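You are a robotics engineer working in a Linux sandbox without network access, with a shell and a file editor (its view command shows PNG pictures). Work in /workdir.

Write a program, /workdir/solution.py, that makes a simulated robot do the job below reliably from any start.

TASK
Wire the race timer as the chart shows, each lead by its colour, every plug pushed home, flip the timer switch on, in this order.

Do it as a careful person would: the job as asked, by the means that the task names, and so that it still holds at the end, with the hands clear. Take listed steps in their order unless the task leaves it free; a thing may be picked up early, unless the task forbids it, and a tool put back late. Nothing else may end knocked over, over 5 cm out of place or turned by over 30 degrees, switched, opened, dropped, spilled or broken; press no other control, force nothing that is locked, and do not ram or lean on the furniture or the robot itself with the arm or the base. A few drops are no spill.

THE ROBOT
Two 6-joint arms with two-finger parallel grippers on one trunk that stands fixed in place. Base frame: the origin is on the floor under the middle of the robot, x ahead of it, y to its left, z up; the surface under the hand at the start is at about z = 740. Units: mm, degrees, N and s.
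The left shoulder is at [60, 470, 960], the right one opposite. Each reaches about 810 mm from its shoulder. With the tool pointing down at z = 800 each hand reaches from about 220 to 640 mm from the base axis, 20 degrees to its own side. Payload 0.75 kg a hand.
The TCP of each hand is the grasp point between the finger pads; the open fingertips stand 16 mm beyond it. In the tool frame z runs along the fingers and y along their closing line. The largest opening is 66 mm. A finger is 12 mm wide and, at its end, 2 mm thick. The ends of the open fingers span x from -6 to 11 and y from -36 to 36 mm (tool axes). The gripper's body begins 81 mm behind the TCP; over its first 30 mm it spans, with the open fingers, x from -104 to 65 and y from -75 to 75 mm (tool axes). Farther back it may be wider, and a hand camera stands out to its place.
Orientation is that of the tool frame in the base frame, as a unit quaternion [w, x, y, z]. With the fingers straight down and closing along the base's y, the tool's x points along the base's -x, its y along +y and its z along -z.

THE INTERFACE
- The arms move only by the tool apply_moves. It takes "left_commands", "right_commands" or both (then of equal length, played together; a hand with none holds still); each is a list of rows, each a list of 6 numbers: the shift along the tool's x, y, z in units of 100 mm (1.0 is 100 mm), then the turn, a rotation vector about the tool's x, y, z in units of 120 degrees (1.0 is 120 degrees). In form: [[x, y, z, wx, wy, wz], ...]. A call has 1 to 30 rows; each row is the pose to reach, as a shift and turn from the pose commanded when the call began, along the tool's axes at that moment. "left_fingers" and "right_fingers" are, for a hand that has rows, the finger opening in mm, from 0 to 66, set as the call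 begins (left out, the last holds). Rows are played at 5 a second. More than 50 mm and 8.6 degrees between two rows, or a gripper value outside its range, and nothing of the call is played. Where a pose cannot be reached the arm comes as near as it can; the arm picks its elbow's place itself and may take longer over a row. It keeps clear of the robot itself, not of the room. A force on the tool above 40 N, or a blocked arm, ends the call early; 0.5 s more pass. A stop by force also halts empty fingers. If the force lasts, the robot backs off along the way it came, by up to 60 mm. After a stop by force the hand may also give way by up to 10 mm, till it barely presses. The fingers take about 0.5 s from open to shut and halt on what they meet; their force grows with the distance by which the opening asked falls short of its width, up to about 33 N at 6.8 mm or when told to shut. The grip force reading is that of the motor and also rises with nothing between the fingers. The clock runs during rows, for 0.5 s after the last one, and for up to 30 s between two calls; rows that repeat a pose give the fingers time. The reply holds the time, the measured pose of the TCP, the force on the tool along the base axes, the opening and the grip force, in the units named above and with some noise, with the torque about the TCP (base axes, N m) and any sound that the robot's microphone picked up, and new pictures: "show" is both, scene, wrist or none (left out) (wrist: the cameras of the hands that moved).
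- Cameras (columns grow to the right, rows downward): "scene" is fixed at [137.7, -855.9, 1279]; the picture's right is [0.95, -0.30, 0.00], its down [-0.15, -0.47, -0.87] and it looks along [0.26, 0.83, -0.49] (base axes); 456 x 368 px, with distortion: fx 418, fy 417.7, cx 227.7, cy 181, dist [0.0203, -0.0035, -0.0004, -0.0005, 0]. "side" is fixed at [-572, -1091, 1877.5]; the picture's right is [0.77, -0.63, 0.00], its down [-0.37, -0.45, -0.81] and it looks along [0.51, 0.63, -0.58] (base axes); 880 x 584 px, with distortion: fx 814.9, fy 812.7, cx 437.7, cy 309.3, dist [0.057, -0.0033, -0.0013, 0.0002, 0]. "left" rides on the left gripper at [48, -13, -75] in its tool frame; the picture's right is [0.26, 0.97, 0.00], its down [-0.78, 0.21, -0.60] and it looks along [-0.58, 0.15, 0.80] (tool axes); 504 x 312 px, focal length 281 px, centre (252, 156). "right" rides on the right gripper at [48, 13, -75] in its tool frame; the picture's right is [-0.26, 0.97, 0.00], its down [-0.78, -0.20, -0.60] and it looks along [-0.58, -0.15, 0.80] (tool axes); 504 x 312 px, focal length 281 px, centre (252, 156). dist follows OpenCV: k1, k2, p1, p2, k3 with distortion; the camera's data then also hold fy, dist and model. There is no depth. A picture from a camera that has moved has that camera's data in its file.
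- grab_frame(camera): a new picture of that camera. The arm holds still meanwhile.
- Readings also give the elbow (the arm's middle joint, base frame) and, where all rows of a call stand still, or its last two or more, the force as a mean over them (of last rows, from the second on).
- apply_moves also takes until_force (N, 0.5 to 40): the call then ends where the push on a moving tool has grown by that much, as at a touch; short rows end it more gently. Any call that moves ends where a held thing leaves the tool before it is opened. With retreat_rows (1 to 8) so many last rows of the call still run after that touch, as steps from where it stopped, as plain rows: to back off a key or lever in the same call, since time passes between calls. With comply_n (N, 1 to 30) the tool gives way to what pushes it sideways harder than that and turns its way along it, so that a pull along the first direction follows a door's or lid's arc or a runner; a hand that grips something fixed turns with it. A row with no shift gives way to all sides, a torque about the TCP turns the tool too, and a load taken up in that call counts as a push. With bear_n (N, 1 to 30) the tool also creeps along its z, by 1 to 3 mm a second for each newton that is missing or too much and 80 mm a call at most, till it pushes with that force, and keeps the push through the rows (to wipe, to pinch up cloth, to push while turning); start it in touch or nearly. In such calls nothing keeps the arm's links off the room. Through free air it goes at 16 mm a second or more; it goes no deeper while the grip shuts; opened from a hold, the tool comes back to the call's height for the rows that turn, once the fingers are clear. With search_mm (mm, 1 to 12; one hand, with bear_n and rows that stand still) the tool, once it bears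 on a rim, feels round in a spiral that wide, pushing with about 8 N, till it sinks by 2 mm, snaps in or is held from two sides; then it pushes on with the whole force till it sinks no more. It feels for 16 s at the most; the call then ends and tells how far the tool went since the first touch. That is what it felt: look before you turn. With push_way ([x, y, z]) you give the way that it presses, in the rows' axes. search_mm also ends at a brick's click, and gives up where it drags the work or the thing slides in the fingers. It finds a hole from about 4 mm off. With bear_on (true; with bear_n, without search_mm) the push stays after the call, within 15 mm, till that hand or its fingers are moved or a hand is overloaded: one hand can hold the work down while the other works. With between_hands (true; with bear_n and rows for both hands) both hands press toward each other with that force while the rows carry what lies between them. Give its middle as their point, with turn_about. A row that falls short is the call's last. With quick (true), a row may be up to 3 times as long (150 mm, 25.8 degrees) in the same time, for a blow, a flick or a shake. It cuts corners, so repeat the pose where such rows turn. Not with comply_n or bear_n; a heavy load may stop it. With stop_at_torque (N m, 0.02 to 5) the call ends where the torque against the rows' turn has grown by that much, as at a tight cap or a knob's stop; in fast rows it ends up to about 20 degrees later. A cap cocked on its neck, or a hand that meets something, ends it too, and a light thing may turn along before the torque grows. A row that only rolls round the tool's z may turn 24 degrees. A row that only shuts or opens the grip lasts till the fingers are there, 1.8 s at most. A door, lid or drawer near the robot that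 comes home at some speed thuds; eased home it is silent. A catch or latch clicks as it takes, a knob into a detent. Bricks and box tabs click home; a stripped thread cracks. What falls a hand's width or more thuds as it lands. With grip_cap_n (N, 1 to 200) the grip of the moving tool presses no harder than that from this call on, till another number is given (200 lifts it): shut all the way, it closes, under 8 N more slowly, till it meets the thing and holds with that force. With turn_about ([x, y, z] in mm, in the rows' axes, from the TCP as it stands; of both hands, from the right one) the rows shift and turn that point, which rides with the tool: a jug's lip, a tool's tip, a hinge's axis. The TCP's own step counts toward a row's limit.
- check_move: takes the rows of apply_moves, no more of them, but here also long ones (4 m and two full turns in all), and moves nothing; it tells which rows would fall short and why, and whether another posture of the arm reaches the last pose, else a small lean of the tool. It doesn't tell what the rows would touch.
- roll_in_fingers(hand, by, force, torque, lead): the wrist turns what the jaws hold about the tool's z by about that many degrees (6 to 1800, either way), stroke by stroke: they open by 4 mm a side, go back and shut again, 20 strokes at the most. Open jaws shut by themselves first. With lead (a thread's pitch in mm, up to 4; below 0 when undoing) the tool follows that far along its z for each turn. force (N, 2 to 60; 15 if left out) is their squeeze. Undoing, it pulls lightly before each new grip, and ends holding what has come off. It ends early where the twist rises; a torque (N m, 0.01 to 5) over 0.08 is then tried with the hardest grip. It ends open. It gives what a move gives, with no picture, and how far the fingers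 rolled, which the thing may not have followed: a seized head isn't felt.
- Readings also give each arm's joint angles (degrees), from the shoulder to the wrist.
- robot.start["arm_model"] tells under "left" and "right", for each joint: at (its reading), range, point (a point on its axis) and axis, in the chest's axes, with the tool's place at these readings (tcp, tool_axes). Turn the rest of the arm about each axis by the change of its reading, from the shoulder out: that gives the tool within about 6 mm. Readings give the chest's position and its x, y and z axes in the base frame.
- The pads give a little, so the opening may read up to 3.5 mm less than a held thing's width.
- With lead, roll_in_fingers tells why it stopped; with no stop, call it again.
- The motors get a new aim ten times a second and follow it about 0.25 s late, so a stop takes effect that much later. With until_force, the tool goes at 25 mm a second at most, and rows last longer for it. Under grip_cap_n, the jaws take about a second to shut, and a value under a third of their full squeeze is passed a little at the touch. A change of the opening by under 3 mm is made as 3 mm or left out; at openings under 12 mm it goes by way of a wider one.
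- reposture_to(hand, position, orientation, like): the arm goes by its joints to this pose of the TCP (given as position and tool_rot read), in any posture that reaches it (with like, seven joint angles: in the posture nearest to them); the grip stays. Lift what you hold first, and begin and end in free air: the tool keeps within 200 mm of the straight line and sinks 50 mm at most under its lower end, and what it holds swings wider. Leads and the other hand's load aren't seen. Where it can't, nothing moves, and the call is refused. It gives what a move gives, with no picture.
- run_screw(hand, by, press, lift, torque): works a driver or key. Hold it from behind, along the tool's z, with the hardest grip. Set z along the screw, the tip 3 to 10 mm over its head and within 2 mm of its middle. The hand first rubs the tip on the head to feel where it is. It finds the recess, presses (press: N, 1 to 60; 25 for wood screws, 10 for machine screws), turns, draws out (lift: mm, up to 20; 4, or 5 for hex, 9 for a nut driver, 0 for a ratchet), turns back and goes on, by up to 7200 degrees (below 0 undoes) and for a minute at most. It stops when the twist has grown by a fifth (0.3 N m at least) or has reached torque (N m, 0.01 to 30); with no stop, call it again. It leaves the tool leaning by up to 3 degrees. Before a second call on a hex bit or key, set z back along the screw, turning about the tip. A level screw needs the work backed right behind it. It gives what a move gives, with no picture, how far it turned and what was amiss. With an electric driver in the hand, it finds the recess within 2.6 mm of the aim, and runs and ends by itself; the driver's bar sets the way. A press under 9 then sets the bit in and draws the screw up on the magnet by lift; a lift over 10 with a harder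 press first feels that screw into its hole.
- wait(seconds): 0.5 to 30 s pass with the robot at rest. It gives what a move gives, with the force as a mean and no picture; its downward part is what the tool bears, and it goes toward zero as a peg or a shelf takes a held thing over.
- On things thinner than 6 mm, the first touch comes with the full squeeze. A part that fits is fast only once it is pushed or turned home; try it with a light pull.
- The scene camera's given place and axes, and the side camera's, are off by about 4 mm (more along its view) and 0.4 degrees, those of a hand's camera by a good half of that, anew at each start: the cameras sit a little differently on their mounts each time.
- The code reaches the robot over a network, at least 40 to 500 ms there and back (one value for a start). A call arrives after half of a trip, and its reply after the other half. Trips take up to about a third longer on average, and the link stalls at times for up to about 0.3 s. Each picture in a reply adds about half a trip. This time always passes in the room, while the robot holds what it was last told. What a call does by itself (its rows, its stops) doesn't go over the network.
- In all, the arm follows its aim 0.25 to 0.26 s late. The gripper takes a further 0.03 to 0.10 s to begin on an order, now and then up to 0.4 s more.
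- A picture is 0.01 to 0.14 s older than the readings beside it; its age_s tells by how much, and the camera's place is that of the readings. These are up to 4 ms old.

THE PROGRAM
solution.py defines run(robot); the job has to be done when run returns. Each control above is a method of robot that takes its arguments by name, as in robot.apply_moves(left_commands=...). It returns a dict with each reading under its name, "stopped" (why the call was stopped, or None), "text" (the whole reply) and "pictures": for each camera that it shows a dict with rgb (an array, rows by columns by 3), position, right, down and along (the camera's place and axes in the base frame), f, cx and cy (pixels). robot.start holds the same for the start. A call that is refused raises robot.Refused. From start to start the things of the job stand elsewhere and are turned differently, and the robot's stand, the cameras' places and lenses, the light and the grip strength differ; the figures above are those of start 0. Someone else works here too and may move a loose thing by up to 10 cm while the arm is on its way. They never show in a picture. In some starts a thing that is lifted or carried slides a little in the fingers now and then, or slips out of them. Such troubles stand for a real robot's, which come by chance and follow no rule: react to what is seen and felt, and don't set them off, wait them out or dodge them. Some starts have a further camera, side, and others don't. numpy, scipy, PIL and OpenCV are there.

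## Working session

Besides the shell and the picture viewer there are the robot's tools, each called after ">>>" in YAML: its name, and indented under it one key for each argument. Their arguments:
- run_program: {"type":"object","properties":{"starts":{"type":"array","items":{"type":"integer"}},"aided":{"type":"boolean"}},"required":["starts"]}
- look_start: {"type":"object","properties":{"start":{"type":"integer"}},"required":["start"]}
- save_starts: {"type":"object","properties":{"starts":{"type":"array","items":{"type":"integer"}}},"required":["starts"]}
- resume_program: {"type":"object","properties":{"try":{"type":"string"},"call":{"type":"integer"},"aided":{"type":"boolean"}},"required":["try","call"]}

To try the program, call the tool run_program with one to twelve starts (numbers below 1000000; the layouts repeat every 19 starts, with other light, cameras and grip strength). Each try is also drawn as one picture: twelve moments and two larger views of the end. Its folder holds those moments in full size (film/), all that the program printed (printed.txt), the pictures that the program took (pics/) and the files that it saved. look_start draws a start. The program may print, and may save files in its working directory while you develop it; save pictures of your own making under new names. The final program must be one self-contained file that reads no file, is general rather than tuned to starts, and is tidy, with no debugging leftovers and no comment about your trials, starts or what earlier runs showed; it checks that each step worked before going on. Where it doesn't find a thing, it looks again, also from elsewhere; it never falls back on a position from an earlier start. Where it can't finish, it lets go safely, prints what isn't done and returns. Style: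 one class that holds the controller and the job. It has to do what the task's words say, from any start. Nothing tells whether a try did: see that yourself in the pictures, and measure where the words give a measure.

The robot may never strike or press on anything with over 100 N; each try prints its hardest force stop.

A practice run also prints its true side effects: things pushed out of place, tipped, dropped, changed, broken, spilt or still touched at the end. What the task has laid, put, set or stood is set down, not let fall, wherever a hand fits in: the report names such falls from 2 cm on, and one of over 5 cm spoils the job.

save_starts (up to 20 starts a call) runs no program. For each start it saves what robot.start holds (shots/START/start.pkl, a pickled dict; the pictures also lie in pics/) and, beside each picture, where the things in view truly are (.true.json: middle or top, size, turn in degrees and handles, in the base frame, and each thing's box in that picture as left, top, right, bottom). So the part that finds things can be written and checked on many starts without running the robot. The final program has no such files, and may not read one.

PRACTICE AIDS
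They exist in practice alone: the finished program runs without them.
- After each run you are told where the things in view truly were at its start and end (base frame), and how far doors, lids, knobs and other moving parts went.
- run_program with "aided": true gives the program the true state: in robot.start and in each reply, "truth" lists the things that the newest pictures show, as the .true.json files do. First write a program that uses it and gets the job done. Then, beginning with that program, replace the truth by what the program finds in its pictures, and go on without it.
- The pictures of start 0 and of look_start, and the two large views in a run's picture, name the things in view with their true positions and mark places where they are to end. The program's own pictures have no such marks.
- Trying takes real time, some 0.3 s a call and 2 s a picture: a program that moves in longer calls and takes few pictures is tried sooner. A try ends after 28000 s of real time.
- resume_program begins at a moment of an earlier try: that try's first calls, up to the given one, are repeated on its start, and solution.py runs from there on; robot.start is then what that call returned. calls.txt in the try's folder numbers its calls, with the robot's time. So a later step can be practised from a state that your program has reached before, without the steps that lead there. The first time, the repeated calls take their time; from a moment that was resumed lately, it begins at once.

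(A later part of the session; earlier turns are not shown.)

```bash
cd /workdir; ls; ls parts tmp | head -100; cat build.sh; cat tmp/devjob.py; wc -l parts/* core.py
```

```text
__pycache__
build.sh
core.py
old
parts
pics
runs
shots
solution.py
start0
tmp
parts:
a_geo.py
b_see.py
c_plug.py
d_cord.py
e_ctl.py
f_plan.py
g_job.py

tmp:
__pycache__
a.py
b.py
ba.py
c.py
core_old.py
crop.py
d.py
dets_019_start40.pkl
dets_019_start41.pkl
dets_019_start43.pkl
dets_019_start46.pkl
dets_019_start47.pkl
dets_019_start48.pkl
dets_019_start49.pkl
dets_019_start50.pkl
dev.py
devjob.py
drags.pkl
e.py
f.py
fit.py
g.py
g2.py
geo.py
h.py
i.py
j.py
kin.py
lay.py
m.png
mont.py
plot.py
res.pkl
res2.pkl
rod.py
roll.sh
rows.pkl
s1.txt
s2.txt
sheet.py
sheet0.png
sheet12.png
sheet18.png
sheet6.png
sim.py
stub.py
t1.py
t10.py
t11.py
t12.py
t13.py
t14.py
t15.py
t16.py
t17.py
t18.py
t19.py
t2.py
t20.py
t21.py
t22.py
t23.py
t24.py
t25.py
t26.py
t27.py
t28.py
t29.py
t3.py
t30.py
t31.py
t32.py
t33.py
t4.py
t5.py
t6.py
t7.py
t8.py
t9.py
tr.py
tr.sh
v.py
views.pkl
z.png
z1.png
zoom.py
#!/bin/bash
cd /workdir; cat parts/[a-z]_*.py > core.py
import sys, pickle, time; sys.path.insert(0,'/workdir')
from core import *
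np.set_printoptions(precision=1,suppress=True,linewidth=200)
class Spy:
    def __init__(s,robot): s.r=robot; s.start=robot.start; s.Refused=robot.Refused; s.truth=robot.start.get('truth'); s.n=0
    def grab_frame(s,**k):
        s.n+=1; r=s.r.grab_frame(**k); s.truth=r.get('truth'); return r
    def apply_moves(s,**k): s.n+=1; return s.r.apply_moves(**k)
    def wait(s,**k): s.n+=1; return s.r.wait(**k)
class Dev(RaceTimerJob):
    def __init__(s,robot,state=None):
        robot=Spy(robot)
        if state:
            s.cut={}; s.moved_at=dict.fromkeys(PLUGS,0.); s.layings=dict.fromkeys(PLUGS,0); s.refuge=None; s.misses=dict.fromkeys(SOCKETS,0)
            s.__dict__.update(pickle.load(open(state,'rb'))); s.robot=robot; robot.n=s.ncall
            if 'left_position' in robot.start: s.reply=robot.start
        else: super().__init__(robot); s.truth0=robot.start.get('truth')
        s.views=[]; s.calls=[]; s.talk=False
    def calibrate(s):
        if not hasattr(s,'step'): super().calibrate()
    def mark(s,name):
        s.ncall=s.robot.n
        print('MARK',name,'t',s.reply['clock'],'call',s.ncall)
        d={k:v for k,v in s.__dict__.items() if k not in('robot','views','calls')}; d['reply']={k:v for k,v in s.reply.items() if k!='pictures'}
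        pickle.dump(d,open(name+'.pkl','wb'))
    def view(s,hand,*a,**k):
        v=super().view(hand,*a,**k); v['tag']=sys._getframe(1).f_code.co_name; v['open']=s.opening(hand); v['clock']=s.reply['clock']; v['base']=s.base_pose(); v['truth']=s.robot.truth; v['call']=s.robot.n; [w.pop('even',0) for w in s.views[-9:-8]]; s.views.append(v); return v
    def play(s,hand,aims,fingers=None):
        ok=super().play(hand,aims,fingers); r=s.reply
        extra=[l for l in r['text'].split('\n') if not l.startswith(('left','right','chest','clock'))]
        s.calls.append((hand,s.aims[hand],s.reading(hand),s.tool(hand),{k:v for k,v in r.items() if k not in('pictures','truth')},s.robot.n))
        if s.talk or not ok:
            s.log(f"  #{s.robot.n} {r['clock']:.1f}",hand[0],'aim-read',offset(s.reading(hand),s.aims[hand])[:3],'true',s.tool(hand)[:3,3],'F',r[hand+'_force'],'w',s.opening(hand),(r['stopped'] or '')[:90])
        return ok
    def truth(s):
        return s.robot.grab_frame(camera='side').get('truth',[])
    def save(s):
        s.log('END',[(c,p[:2]) for c,p,h,t in s.snap() if not any(abs(p[1]-y)<3 and p[0]>-(15.5 if c in('grey','black') else 12.5) and k==c for y,k in SOCKETS.values())]); V=[]
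        for w in s.views:
            w={k:v for k,v in w.items() if k not in('even','maps')}; w['hidden']=np.packbits(w['hidden']); V.append(w)
        pickle.dump(dict(views=V,calls=s.calls,errors=s.errors,cov=s.covariance,base=s.base,mounts=s.mounts,given=s.given_mounts,truth=s.truth0),open('log.pkl','wb'))
    def origin(s):
        sw=[t for t in s.truth0 if 'switch' in t['name']][0]['centre']; return np.array([sw[0]-48,sw[1]+47,740])
    def true_plugs(s,colour,T=None):
        return [(np.array(t['centre'])-s.origin(),t.get('yaw'),t.get('tilt')) for t in (T or s.truth()) if t['name']==colour+' plug']
    def log(s,*a): print(f"[{s.reply['clock']:.0f} #{s.robot.n} v{len(s.views)-1}]",*a,file=open('trace.txt','a'))
    def near(s,colour,p):
        T=s.robot.truth
        if not T: return None
        c=[(np.array(t['centre'])-s.origin(),t.get('yaw'),t.get('tilt')) for t in T if t['name']==colour+' plug']
        return min(c,key=lambda c:np.linalg.norm(c[0]-p)) if c else None
    def snap(s):
        T=[]
        for cam in ('scene','side'):
            if cam in s.robot.start['pictures'] and s.truth0: T+=[t for t in s.robot.grab_frame(camera=cam).get('truth',[]) if t['name'].endswith(' plug') and not any(t['name']==u['name'] and np.linalg.norm(np.subtract(t['centre'],u['centre']))<5 for u in T)]
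        return [(t['name'].split()[0],np.array(t['centre'])-s.origin(),t['yaw']+90,t['tilt']) for t in T]
    def next_move(s):
        s.step=getattr(s,'step',0)+1; assert s.step<=getattr(s,'limit',99) and s.reply['clock']<getattr(s,'cap',1700); T=s.snap(); s.ncall=s.robot.n
        d={k:v for k,v in s.__dict__.items() if k not in('robot','views','calls')}; d['reply']={k:v for k,v in s.reply.items() if k!='pictures'}
        t=time.process_time(); m=super().next_move(); d['move']=m; d['T']=T
        pickle.dump(d,open(f's{s.step}.pkl','wb'))
        s.log('STEP',s.step,'cpu %.1f'%(time.process_time()-t),{'/'.join(sorted(k)):v for k,v in s.cut.items()} if s.step<3 else '',' '.join(c[:3]+':'+','.join('%.2f'%e['quality'] for e in s.ends.get(c,[])) for c in s.waiting() if min([e['quality'] for e in s.ends.get(c,[])],default=0)<SURE))
        return m
    def attempt(s,step,*a):
        def f(*a):
            try: step(*a)
            except RuntimeError as e: s.log('  SETBACK',e); raise
        return super().attempt(f,*a)
    def inspect(s):
        s.ninsp=getattr(s,'ninsp',0)+1; s.mark(f'insp{s.ninsp}'); s.log('INSPECT'); super().inspect()
    def switch_on(s):
        s.mark('switch'); s.log('SWITCH'); super().switch_on()
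    def reseat(s,socket,gap):
        s.log('  reseat',socket); return super().reseat(socket,gap)
    def back_off(s,hand):
        x=s.tip(hand)[0]; r=super().back_off(hand); s.log('   back',r,'%.1f'%(s.tip(hand)[0]-x)); return r
    def pick(s,m):
        P=m['plug']['pose']; s.log('  pick',m['plug']['colour'],m['hand'],'t',m['tilt'],'lean',m['lean'],'->',m['lane'] if m['lane'] is not None else '',m['socket'] or '','cost %.1f q %.2f crowd %.1f'%(m['cost'],m['plug']['quality'],m['plug']['crowding']),P[:2,3],'%.0f'%heading_of(P))
        super().pick(m); v=s.views[-1]
        s.log('  held w',s.opening(m['hand']),'fit %.2f %.2f %.2f'%(s.views[-3]['held'][1],s.views[-2]['held'][1],v['held'][1]),'rise %.1f Fz %.0f'%(s.rise,[c for c in s.calls if c[4][m['hand']+'_gripper_width']>20][-2][4][m['hand']+'_force'][2]),'grip',offset(np.eye(4),hold_pose(m['tilt'])@s.grip)[[0,2,4]],'truth',s.near(s.held,P[:3,3]))
    def put_down(s,hand,spot):
        c=s.held; super().put_down(hand,spot); s.log('  put',[(p[:2],round(h)) for k,p,h,t in s.snap() if k==c])
    def hoist(s,hand,cord):
        s.T0=s.snap(); super().hoist(hand,cord); s.report('hoist')
    def lay(s,hand,lane):
        super().lay(hand,lane); s.report('lay')
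    def report(s,tag):
        T=s.snap(); moved=[(k,p[:2],'%.0f'%min(np.linalg.norm(p-q) for c,q,_,_ in s.T0 if c==k)) for k,p,h,t in T if k!=s.held and min([np.linalg.norm(p-q) for c,q,_,_ in s.T0 if c==k],default=0)>12]; s.T0=T; P=s.held_plug(s.hand)
        s.log('   '+tag,P[:3,3],'%.0f'%heading_of(P),'far',[(p,round(h),t) for k,p,h,t in T if k==s.held and np.linalg.norm(p-P[:3,3])>30],*(['MOVED',moved] if moved else []))
    def renewed_aim(s,hand):
        s.log('  SHORT',re.findall(r'out of reach.*',s.reply['text'])[0][40:130],s.tool(hand)[:3,3]); return super().renewed_aim(hand)
    def sight_socket(s,hand,socket):
        t0=s.tip(hand); g=s.grip; r=super().sight_socket(hand,socket); v=s.views[-1]; H=socket_place(socket); P=s.held_plug(hand)
        n=s.near(s.held,H)
        s.log('   sight',sys._getframe(1).f_code.co_name,r,'tip',t0-H,'->',s.tip(hand)-H,'dgrip',offset(np.eye(4),inverse(g)@s.grip)[[0,2,4]],'fit %.2f'%v['held'][1],v['fit'][1],v['fit'][2],'true',None if n is None else (n[0]-H+((36+PLUGS[s.held][1])/2,0,0),n[1]+90,n[2]))
        return r
    def feel_face(s,hand,socket):
        r=super().feel_face(hand,socket); s.log('   felt %.1f'%s.felt); return r
    def push(s,hand,mouth):
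        d0=s.tip(hand)[0]-mouth[0]
        r=super().push(hand,mouth); s.log('   push','%.1f'%d0,' '.join(f"{f}:{d:.1f}{'S'*sn}({sk:.1f},{F[0]:.0f})" for f,d,sn,sk,F in s.pushed),'STOP'*bool(s.calls[-2][4]['stopped'])); return r
    def tip_over(s,hand,colour):
        super().tip_over(hand,colour); s.log('  tipped',s.tipping)
    def standing_out(s,socket):
        r=super().standing_out(socket); v=s.views[-1]; n=s.near(SOCKETS[socket][1],socket_place(socket)); s.log('CHECK',socket,r and round(r,1),'fit %.2f'%v['held'][1],None if n is None else n[0]-socket_place(socket)); return r
    def look_at_switch(s,hand):
        r=super().look_at_switch(hand); s.log('KNOB',hand,'%.1f'%r,[t['now'] for t in s.robot.truth or [] if 'switch' in t['name']]); return r
    def insert(s,hand,socket):
        super().insert(hand,socket); s.log('  IN',socket)
   205 parts/a_geo.py
   340 parts/b_see.py
   225 parts/c_plug.py
   171 parts/d_cord.py
   359 parts/e_ctl.py
   278 parts/f_plan.py
   393 parts/g_job.py
  1971 core.py
  3942 total
```

```bash
cd /workdir; tail -60 runs/029_start94/trace.txt; tail -30 runs/029_start94/printed.txt
```

```text
[70 #45 v20] STEP 1 cpu 1.6 {'black/blue': ['blue']} 
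[70 #45 v20]   pick yellow left t 20 lean 0 -> [205. 530.   0.]  cost 7.6 q 0.98 crowd 0.0 [-41.7 241.3] 88
[90 #55 v23]   held w 12.1 fit 0.97 1.00 0.86 rise -0.9 Fz 12 grip [ 1.2 -0.  -0.4] truth (array([-44., 243.,  64.]), -1.0, 91)
[96 #60 v23]    hoist [-42.6  -9.5 494. ] -13 far [(array([-93.,  22., 108.]), 165, 2), (array([-83.,  24., 108.]), 165, 3)]
[111 #65 v23]    lay [203.8 526.1  57.9] 0 far [(array([-182.,  530.,    6.]), 181, 90)]
[120 #72 v23]   put [(array([209., 523.]), -1), (array([-185.,  531.]), 171)]
[126 #78 v25] STEP 2 cpu 0.9 {'black/blue': ['blue']} 
[126 #78 v25]   pick black left t 8 lean 18 -> [155. 470.   0.]  cost 12.5 q 0.98 crowd 0.0 [-235.9  -35. ] 111
[134 #79 v25]   SHORT rm can: row 29 (row 29: joint 6 at its end (1 is at the shoulder); short by 9.0 mm and 2.0 [-224.9  -50.6   99.7]
[134 #81 v25] END [('red', array([-180.,  449.])), ('red', array([-71.,  37.])), ('black', array([-237.,  -34.])), ('black', array([ -95., -264.])), ('grey', array([-134.,  389.])), ('grey', array([-173.,  120.])), ('blue', array([-193.,  -21.])), ('blue', array([-103., -439.])), ('yellow', array([209., 523.])), ('yellow', array([-185.,  531.]))]
         ~~~~^^^^
  File "/workdir/core.py", line 1809, in advance
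    self.pick(move)
    ~~~~~~~~~^^^^^^
  File "/workdir/tmp/devjob.py", line 79, in pick
    super().pick(m); v=s.views[-1]
    ~~~~~~~~~~~~^^^
  File "/workdir/core.py", line 1615, in pick
    plug = self.locate(hand, move["plug"])
  File "/workdir/core.py", line 1600, in locate
    self.travel(hand, [min(stations, key=lambda tool: round(self.strain(hand, tool, 66) / 3))], 100, fingers=66)
    ~~~~~~~~~~~^^^^^^^^^^^^^^^^^^^^^^^^^^^^^^^^^^^^^^^^^^^^^^^^^^^^^^^^^^^^^^^^^^^^^^^^^^^^^^^^^^^^^^^^^^^^^^^^^
  File "/workdir/core.py", line 1221, in travel
    self.follow(hand, path[1:], fingers)
    ~~~~~~~~~~~^^^^^^^^^^^^^^^^^^^^^^^^^
  File "/workdir/core.py", line 1182, in follow
    if not self.play(hand, aims + aims[-1:], fingers):
           ~~~~~~~~~^^^^^^^^^^^^^^^^^^^^^^^^^^^^^^^^^
  File "/workdir/tmp/devjob.py", line 29, in play
    ok=super().play(hand,aims,fingers); r=s.reply
  File "/workdir/core.py", line 1149, in play
    self.aims[hand] = self.renewed_aim(hand) if short else rows[played - 1]
                      ~~~~~~~~~~~~~~~~^^^^^^
  File "/workdir/tmp/devjob.py", line 91, in renewed_aim
    s.log('  SHORT',re.findall(r'out of reach.*',s.reply['text'])[0][40:130],s.tool(hand)[:3,3]); return super().renewed_aim(hand)
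                                                                                                         ~~~~~~~~~~~~~~~~~~~^^^^^^
  File "/workdir/core.py", line 1157, in renewed_aim
    self.take(hand, self.robot.reposture_to(
                    ^^^^^^^^^^^^^^^^^^^^^^^
AttributeError: 'Spy' object has no attribute 'reposture_to'
```

```bash
cd /workdir; cat parts/e_ctl.py
```

```text
# ---------------------------------------------------------------- the controller and the job

# What is unknown about an arm, with its spread: joint offsets, sag under load, play,
# a fixed offset at the tool, and a remainder that holds only near the present posture.
ARM_SPREADS = np.r_[[1.0, 1.0, 1.0, 2.5, 2.5, 3.0], [0.0, 0.1, 0.25, 1.0, 1.0, 0.0],
                    [0.0, 0.2, 0.2, 0.4, 0.4, 0.0], [2.0, 2.0, 2.0, 0.5, 0.5, 0.5],
                    [1.5, 1.5, 1.5, 0.3, 0.3, 0.3]]
BASE_SPREADS = np.array([25.0, 25.0, 3.0, 3.0])
ARM_SLOTS = {"left": slice(4, 34), "right": slice(34, 64)}
# The shares of a run-up's length that are still to go, row by row.
RUN_UP = (1, 1, 0.8, 0.6, 0.45, 0.3, 0.2, 0.1, 0.04, 0, 0)
# How far each joint moves in a run-up at the least, so that its friction is overcome.
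LEAST_RUN = np.array([1.6, 1.5, 2.0, 1.5, 1.5, 0.0])
UP, INWARD = np.array([0.0, 0.0, 1.0]), np.array([1.0, 0.0, 0.0])
# From where the left hand looks at the boxes, as x, y, z, heading and tilt; the right does so in mirror image.
BEARING_STATIONS = ((-130, 40, 150, -10, 20), (-110, 100, 130, -50, 20), (-110, 230, 130, 0, 30),
                    (-130, 180, 140, 35, 20), (-170, 80, 140, -10, 20), (-150, 10, 120, -15, 25),
                    (-160, 150, 150, -30, 15), (-140, 250, 130, -20, 25))
# From where it looks down at the table, as y.
TABLE_STATIONS = (470, 350, 230, 110, 0)
# Places at which it looks for a plug that is not where it should be.
SEARCH_PLACES = np.array([*itertools.product((-100, -215), range(-480, 481, 160)),
                          *itertools.product((20, 140), (-490, 490))], float)
# The tilts and sideways leans of the fingers on a plug, and the turns and upward pitches of a hoisted plug.
TILTS, LEANS = np.array([8, 14, 20, 28, 36]), np.array([0, -10, 10, -18, 18])
HOLDS = np.array([hold_pose(tilt) for tilt in TILTS])
SWINGS = np.array(list(itertools.product((0, -20, 20, -45, 45, -70, 70, -100, 100, -130, 130), (0, 15, 30, 45))))
# The quality from which a sighting of a plug is trusted.
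SURE = 0.8
# How far out a plug may be measured to stand before it is pushed again, and to count as home after that.
SNUG, HOME = 1.6, 2.5
MOST_MOVES, MOST_FAILURES, MOST_LAYINGS = 36, 12, 5
# The forces of a push in N, and the turns through which the plug is rocked under each of them.
PUSH_FORCES = (10, 14, 18, 21, 24)
ROCKING = 2.5 * np.array([(0, math.sin(phase), math.cos(phase)) for phase in np.arange(9) * np.pi / 4] + [(0, 0, 0)] * 2)

# How far beside and above its socket's middle a plug is aimed, try by try.
AIMS = np.array([(0, 0), (0, -1.8), (0, 0), (0, 1.8), (0, -1.8), (0, 0), (1.8, 0), (-1.8, 0), (0, 1.8)]) - (0, 0.4)


class RaceTimerJob:
    """Keeps track of where the hands truly are, moves them, and does the job."""

    def __init__(self, robot):
        self.robot = robot
        self.reply = robot.start
        self.shoulders = {hand: np.add(robot.start["arm_model"][hand]["point"][1], self.reply["chest position"])
                          for hand in HANDS}
        self.base = np.eye(4)
        self.errors = np.zeros(64)
        self.covariance = np.diag(np.r_[BASE_SPREADS, ARM_SPREADS, ARM_SPREADS] ** 2) + 1e-8 * np.eye(64)
        self.given_mounts = {hand: inverse(self.reading(hand)) @ make_view(self.reply["pictures"][hand])["pose"]
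                             for hand in HANDS}
        self.mounts = dict(self.given_mounts)
        self.aims = {hand: self.reading(hand) for hand in HANDS}
        self.runs = {}
        self.hand = "left"
        self.filled = set()
        self.gaps = dict.fromkeys(SOCKETS, np.inf)
        self.misses = dict.fromkeys(SOCKETS, 0)
        self.loose = []
        self.cords = {}
        self.ends = {}
        self.searched = set()
        self.cut = {}
        self.moved_at = dict.fromkeys(PLUGS, 0.0)
        self.layings = dict.fromkeys(PLUGS, 0)
        self.failures = []
        self.tipping = 1.0
        self.switched = False
        self.held = None
        self.refuge = None
        self.grip = np.eye(4)

    # ------------------------------------------------------------ where the hands are

    def reading(self, hand):
        w, x, y, z = self.reply[hand + "_tool_rot"]
        return pose(self.reply[hand + "_position"], Rotation.from_quat([x, y, z, w]).as_matrix())

    def angles(self, hand, reading=None):
        return backward(self.shoulders[hand], self.reading(hand) if reading is None else reading)

    def opening(self, hand):
        return self.reply[hand + "_gripper_width"]

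    def base_pose(self):
        return heading_pose(self.errors[:3], self.errors[3]) @ self.base

    def in_base(self, vector):
        return self.base_pose()[:3, :3].T @ vector

    def true_tool(self, hand, reading):
        """Where the tool truly is for a reading, and how that depends on the estimated errors."""
        offsets, sag, play, at_tool, remainder = self.errors[ARM_SLOTS[hand]].reshape(5, 6)
        angles = self.angles(hand, reading)
        loads = joint_loads(*forward(self.shoulders[hand], angles))
        leaning = np.tanh(loads / 0.03)
        bent, points, axes = forward(self.shoulders[hand], angles + offsets + sag * loads + play * leaning)
        base = self.base_pose()
        tool = nudge(base @ bent @ nudge(np.eye(4), at_tool), remainder)
        joints = lever(axes @ base[:3, :3].T, tool[:3, 3] - place(base, points))
        jacobian = np.zeros((6, 64))
        jacobian[:3, :3] = np.eye(3)
        jacobian[:, 3:4] = lever([UP], [tool[:3, 3] - self.errors[:3]])
        jacobian[:, ARM_SLOTS[hand]] = np.hstack([joints, joints * loads, joints * leaning,
                                                  np.kron(np.eye(2), tool[:3, :3]), np.eye(6)])
        return tool, jacobian

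    def tool(self, hand):
        return self.true_tool(hand, self.reading(hand))[0]

    def rough_angles(self, hand, target):
        """About the joint readings at which the tool truly is at target."""
        offsets, sag, play = self.errors[ARM_SLOTS[hand]].reshape(5, 6)[:3]
        angles = self.angles(hand, inverse(self.base_pose()) @ target)
        loads = joint_loads(*forward(self.shoulders[hand], angles))
        return angles - offsets - sag * loads - play * np.tanh(loads / 0.03)

    def solve(self, hand, target):
        """The reading at which the tool truly is at target."""
        goal = target
        for _ in range(3):
            reading = forward(self.shoulders[hand], self.rough_angles(hand, goal))[0]
            miss = offset(self.true_tool(hand, reading)[0], target)
            goal = nudge(goal, miss)
        return reading

    def learn(self, jacobian, step, information):
        """Take in a measured step from the expected pose, with the information it carries."""
        spread = self.covariance @ jacobian.T
        gain = spread @ np.linalg.solve(information @ jacobian @ spread + np.eye(len(step)), information)
        self.errors = self.errors + gain @ step
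        self.covariance = self.covariance - gain @ spread.T
        self.covariance = (self.covariance + self.covariance.T) / 2

    def take(self, hand, reply):
        """Make a reply the present state; what was learnt of a posture fades as the arm leaves it."""
        before = self.angles(hand)
        self.reply = reply
        kept = np.exp(-(0.3 + np.linalg.norm(self.angles(hand) - before)) / 150.0)
        slots = np.arange(ARM_SLOTS[hand].stop - 6, ARM_SLOTS[hand].stop)
        self.errors[slots] *= kept
        self.covariance[slots] *= kept
        self.covariance[:, slots] *= kept
        self.covariance[slots, slots] += (1 - kept ** 2) * ARM_SPREADS[-6:] ** 2

    # ------------------------------------------------------------ looking

    def view(self, hand, margin=10):
        """A picture from a hand at rest, posed where that hand is believed to be."""
        view = make_view(self.robot.grab_frame(camera=hand)["pictures"][hand])
        view["hand"], view["reading"] = hand, view["pose"] @ inverse(self.given_mounts[hand])
        shift = (inverse(self.given_mounts[hand]) @ self.mounts[hand])[:3, 3]
        view["hidden"] = finger_mask(hand, self.opening(hand), view["hidden"].shape, margin, shift)
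        self.pose_view(view)
        return view

    def pose_view(self, view):
        """Set a view's pose by the present estimate; gives its dependence on the errors."""
        tool, jacobian = self.true_tool(view["hand"], view["reading"])
        view["tool"], view["pose"] = tool, tool @ self.mounts[view["hand"]]
        jacobian[:3] += np.radians(np.cross(jacobian[3:].T, view["pose"][:3, 3] - tool[:3, 3]).T)
        return jacobian

    def take_bearings(self, view, guesses=None, least_holes=0):
        """Correct the estimate by the boxes in a view. Gives the sockets seen, or None if nothing fits."""
        jacobian = self.pose_view(view)
        noise = np.diag([0.15, 0.15, 0.15, 0.05, 0.05, 0.05]) ** 2
        covariance = jacobian @ self.covariance @ jacobian.T + noise
        reaches = (7, 5, 3, 2, 2) if guesses else (5, 3, 2, 2)
        empty = [name for name in SOCKETS if name not in self.filled]
        fits = [fit_boxes(view, guess, covariance, reaches, empty) for guess in guesses or [np.zeros(6)]]
        step, gained, fitting, sought, holes = max(fits, key=lambda fit: fit[2] / max(1, fit[3]) + 0.06 * len(fit[4]))
        view["fit"] = (step, fitting, sought, holes)
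        least_fitting = 0.6 * sought if guesses else 0.3 * sought if holes else max(25, 0.5 * sought)
        if len(holes) < least_holes or fitting < least_fitting:
            return None
        gained = gained + 1e-6 * np.eye(6)
        measured = step + np.linalg.solve(gained, np.linalg.solve(covariance, step))
        self.learn(jacobian, measured, np.linalg.inv(np.linalg.inv(gained) + noise))
        self.pose_view(view)
        return holes

    # ------------------------------------------------------------ moving

    def play(self, hand, aims, fingers=None):
        """Play aims (commanded poses in the base frame) as rows. Gives whether all were played."""
        rows = [self.aims[hand]]
        for aim in aims:
            step = offset(rows[-1], aim)
            count = 1 + int(max(np.linalg.norm(step[:3]) / 45.0, np.linalg.norm(step[3:]) / 8.0))
            rows += [nudge(rows[-1], step * (index + 1) / count) for index in range(count)]
        del rows[0]
        while rows:
            steps = [offset(np.eye(4), inverse(self.aims[hand]) @ row) for row in rows[:30]]
            order = {hand + "_commands": (np.array(steps) / (100, 100, 100, 120, 120, 120)).tolist()}
            if fingers is not None:
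                order[hand + "_fingers"] = float(fingers)
            self.take(hand, self.robot.apply_moves(**order))
            if self.reply["stopped"]:
                self.aims[hand] = self.reading(hand)
                return False
            short = re.search(r"out of reach.*?row (\d+)", self.reply["text"])
            played = int(short.group(1)) if short else len(steps)
            self.aims[hand] = self.renewed_aim(hand) if short else rows[played - 1]
            del rows[:played]
        return True

    def renewed_aim(self, hand):
        """A row that falls short leaves the commanded pose unknown: command the present one."""
        aim = self.reading(hand)
        with contextlib.suppress(self.robot.Refused):
            self.take(hand, self.robot.reposture_to(
                hand=hand, position=self.reply[hand + "_position"], orientation=self.reply[hand + "_tool_rot"],
                like=self.reply[hand + "_joint angles"]))
        return aim

    def line(self, hand, start, end, pace):
        """Aims that take the tool along a straight line while the wrist's joints turn evenly."""
        first, last = self.angles(hand, start), self.angles(hand, end)
        count = 1 + int(max(np.linalg.norm(end[:3, 3] - start[:3, 3]) / pace, np.abs(last - first).max() / 7.0))
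        aims = []
        for share in np.arange(1, count) / count:
            axes = forward(self.shoulders[hand], first + share * (last - first))[0][:3, :3]
            angles = self.angles(hand, pose(start[:3, 3] + share * (end[:3, 3] - start[:3, 3]), axes))
            angles[1:3] = np.clip(angles[1:3], JOINT_RANGES[1:3, 0] + 2, JOINT_RANGES[1:3, 1] - 2)
            aims.append(forward(self.shoulders[hand], angles)[0])
        return aims + [end]

    def follow(self, hand, readings, fingers=None):
        """Take the tool through readings, leading each joint by what its friction makes it trail."""
        shoulder, before, aims = self.shoulders[hand], self.angles(hand), []
        lag = self.angles(hand, self.aims[hand]) - before
        for angles in [self.angles(hand, reading) for reading in readings]:
            lag = np.clip(lag + 1.5 * (angles - before), *lag_band(shoulder, angles))
            aims.append(forward(shoulder, angles + lag)[0])
            before = angles
        if not self.play(hand, aims + aims[-1:], fingers):
            raise RuntimeError("the %s arm was stopped on its way" % hand)

    def shift(self, hand, step, pace=12.0):
        """Move the tool straight by a step."""
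        end = shifted(self.reading(hand), *self.in_base(step))
        self.follow(hand, self.line(hand, self.reading(hand), end, pace))

    def neutral_aim(self, hand, reading):
        """The aim for a reading when friction pulls neither way."""
        angles = self.angles(hand, reading)
        return forward(self.shoulders[hand], angles + np.mean(lag_band(self.shoulders[hand], angles), 0))[0]

    def relax(self, hand):
        """Stay, but stop pressing on anything."""
        self.play(hand, [self.neutral_aim(hand, self.reading(hand))] * 2)

    def set_fingers(self, hand, opening):
        return self.play(hand, [self.aims[hand]] * 3, opening)

    def plugged_blocks(self):
        return [socket_place(name) + np.array([(-38, -9, -8), (0, 9, 8)]) for name in self.filled]

    def clearance(self, tool, opening):
        return np.minimum(hand_clearance(list(OBSTACLES) + self.plugged_blocks(), tool, opening),
                          hand_clearance(BASE_PLATE, inverse(self.base_pose()) @ tool, opening))

    def travel(self, hand, stops, height, pace=35.0, fingers=None):
        """Take the tool through true poses, between them at no less than a height and clear of the boxes."""
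        opening = max(self.opening(hand), fingers or 0)
        stops = [self.tool(hand)] + list(stops)
        room = min(12.0, min(self.clearance(stop, opening) for stop in stops) - 3.0)
        for level in height + np.arange(0, 200, 20):
            raised = [shifted(stop, z=max(0, level - stop[2, 3])) for stop in stops]
            path = [self.reading(hand)]
            for stop in raised[bool(stops[0][2, 3] > level - 8):] + stops[-1:] * bool(stops[-1][2, 3] < level):
                path += self.line(hand, path[-1], self.solve(hand, stop), pace)
            if all(self.clearance(self.true_tool(hand, reading)[0], opening) > room for reading in path[2:]):
                break
        self.follow(hand, path[1:], fingers)

    def run_up(self, hand, target, way, length, fingers=None, free=True):
        """Come to a true pose along a way on which the joints' friction lags alike each time.

        A run-up through free air measures that lag; the next ones along the same way allow for it.
        A joint that the way hardly moves gets a swing of its own, from the side with more room.
        """
        shoulder, back = self.shoulders[hand], self.in_base(-length * way)
        signs, lag = self.runs.get((hand, tuple(way)), (None, np.zeros(6)))
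        goal = self.angles(hand, self.solve(hand, target)) + lag
        aim = forward(shoulder, goal)[0]
        path = np.array([self.angles(hand, shifted(aim, *(back * share))) for share in RUN_UP])
        if free:
            _, points, axes = forward(shoulder, goal)
            roomier = np.cross(axes, aim[:3, 3] - points)[:, 0] * (TABLE_LOW[0] / 2 - target[0, 3])
            signs = np.sign(np.where(abs(path[0] - goal) > 0.5, path[0] - goal, roomier))
        path += np.outer(ramp(np.array(RUN_UP), 0.3, 1), signs * np.maximum(0, LEAST_RUN - signs * (path[0] - goal)))
        aims = [forward(shoulder, angles)[0] for angles in path]
        if not self.play(hand, self.line(hand, self.aims[hand], aims[0], 15.0) + aims, fingers):
            raise RuntimeError("the %s arm was stopped near its goal" % hand)
        if free:
            self.runs[hand, tuple(way)] = signs, np.clip(goal - self.angles(hand), -3, 3)

    def holding_aim(self, hand, way):
        """The aim that keeps the tool where it is, with the lag of a run-up."""
        return forward(self.shoulders[hand], self.angles(hand) + self.runs[hand, tuple(way)][1])[0]

    def loaded(self, hand, aim, point, force):
        """The aim at which the soft joints leave the tool where it is while a point of it pushes with a force."""
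        angles = self.angles(hand, aim)
        tool, points, axes = forward(self.shoulders[hand], angles)
        torques = np.cross(axes, place(tool, point) - points) @ self.in_base(force) / 1000.0
        return forward(self.shoulders[hand], angles + torques / JOINT_STIFFNESS)[0]

    def rest_pose(self, hand):
        return self.base_pose() @ tool_pose((290, 400 * SIDE[hand], TABLE_HEIGHT + 230), 0, 10)

    def park(self, hand):
        if np.linalg.norm(offset(self.tool(hand), self.rest_pose(hand))[:3]) > 40:
            self.travel(hand, [self.rest_pose(hand)], 130)

    def use(self, hand):
        """Let a hand have the table to itself."""
        if hand != self.hand:
            self.park(self.hand)
        self.hand = hand

    def calibrate(self):
        """Find the boxes, the cameras' true mounts, and how far each arm is from its readings."""
        views = {name: make_view(picture) for name, picture in self.reply["pictures"].items()}
        for hand in HANDS:
            views[hand].update(hidden=finger_mask(hand, 66, views[hand]["hidden"].shape, 8), worth=0.4)
        self.base = inverse(guess_boxes(list(views.values()), TABLE_HEIGHT)[0])
        for hand in HANDS:
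            self.park(hand)
            tips = self.view(hand)
            tips.update(pose=self.given_mounts[hand], hidden=tips["hidden"] & False,
                        even=np.maximum(tips["even"], views[hand]["even"]))
            self.mounts[hand] = shifted(self.given_mounts[hand], *fit_mount(tips))
        for hand in HANDS:
            self.use(hand)
            self.find_boxes(hand)
            self.survey(hand)

    def find_boxes(self, hand):
        """Look at the boxes from one side and another until four views agree."""
        unbiased, fitted, missed = (self.errors.copy(), self.covariance.copy()), 0, 0
        for x, y, z, heading, tilt in 3 * BEARING_STATIONS:
            self.travel(hand, [tool_pose((x, SIDE[hand] * y, z), SIDE[hand] * heading, tilt)], 120)
            view = self.view(hand)
            guesses = search_boxes(view, 5, 2) if fitted else search_boxes(view, 14, 4)
            found = self.take_bearings(view, guesses, 1 if fitted else 2) is not None
            fitted, missed = fitted + found, missed + (fitted > 0 and not found)
            if fitted == 4:
                return
            if missed > 2 * fitted:
                (self.errors, self.covariance), fitted, missed = map(np.copy, unbiased), 0, 0
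        if fitted < 2:
            raise RuntimeError("the %s hand's camera did not find the boxes" % hand)
```

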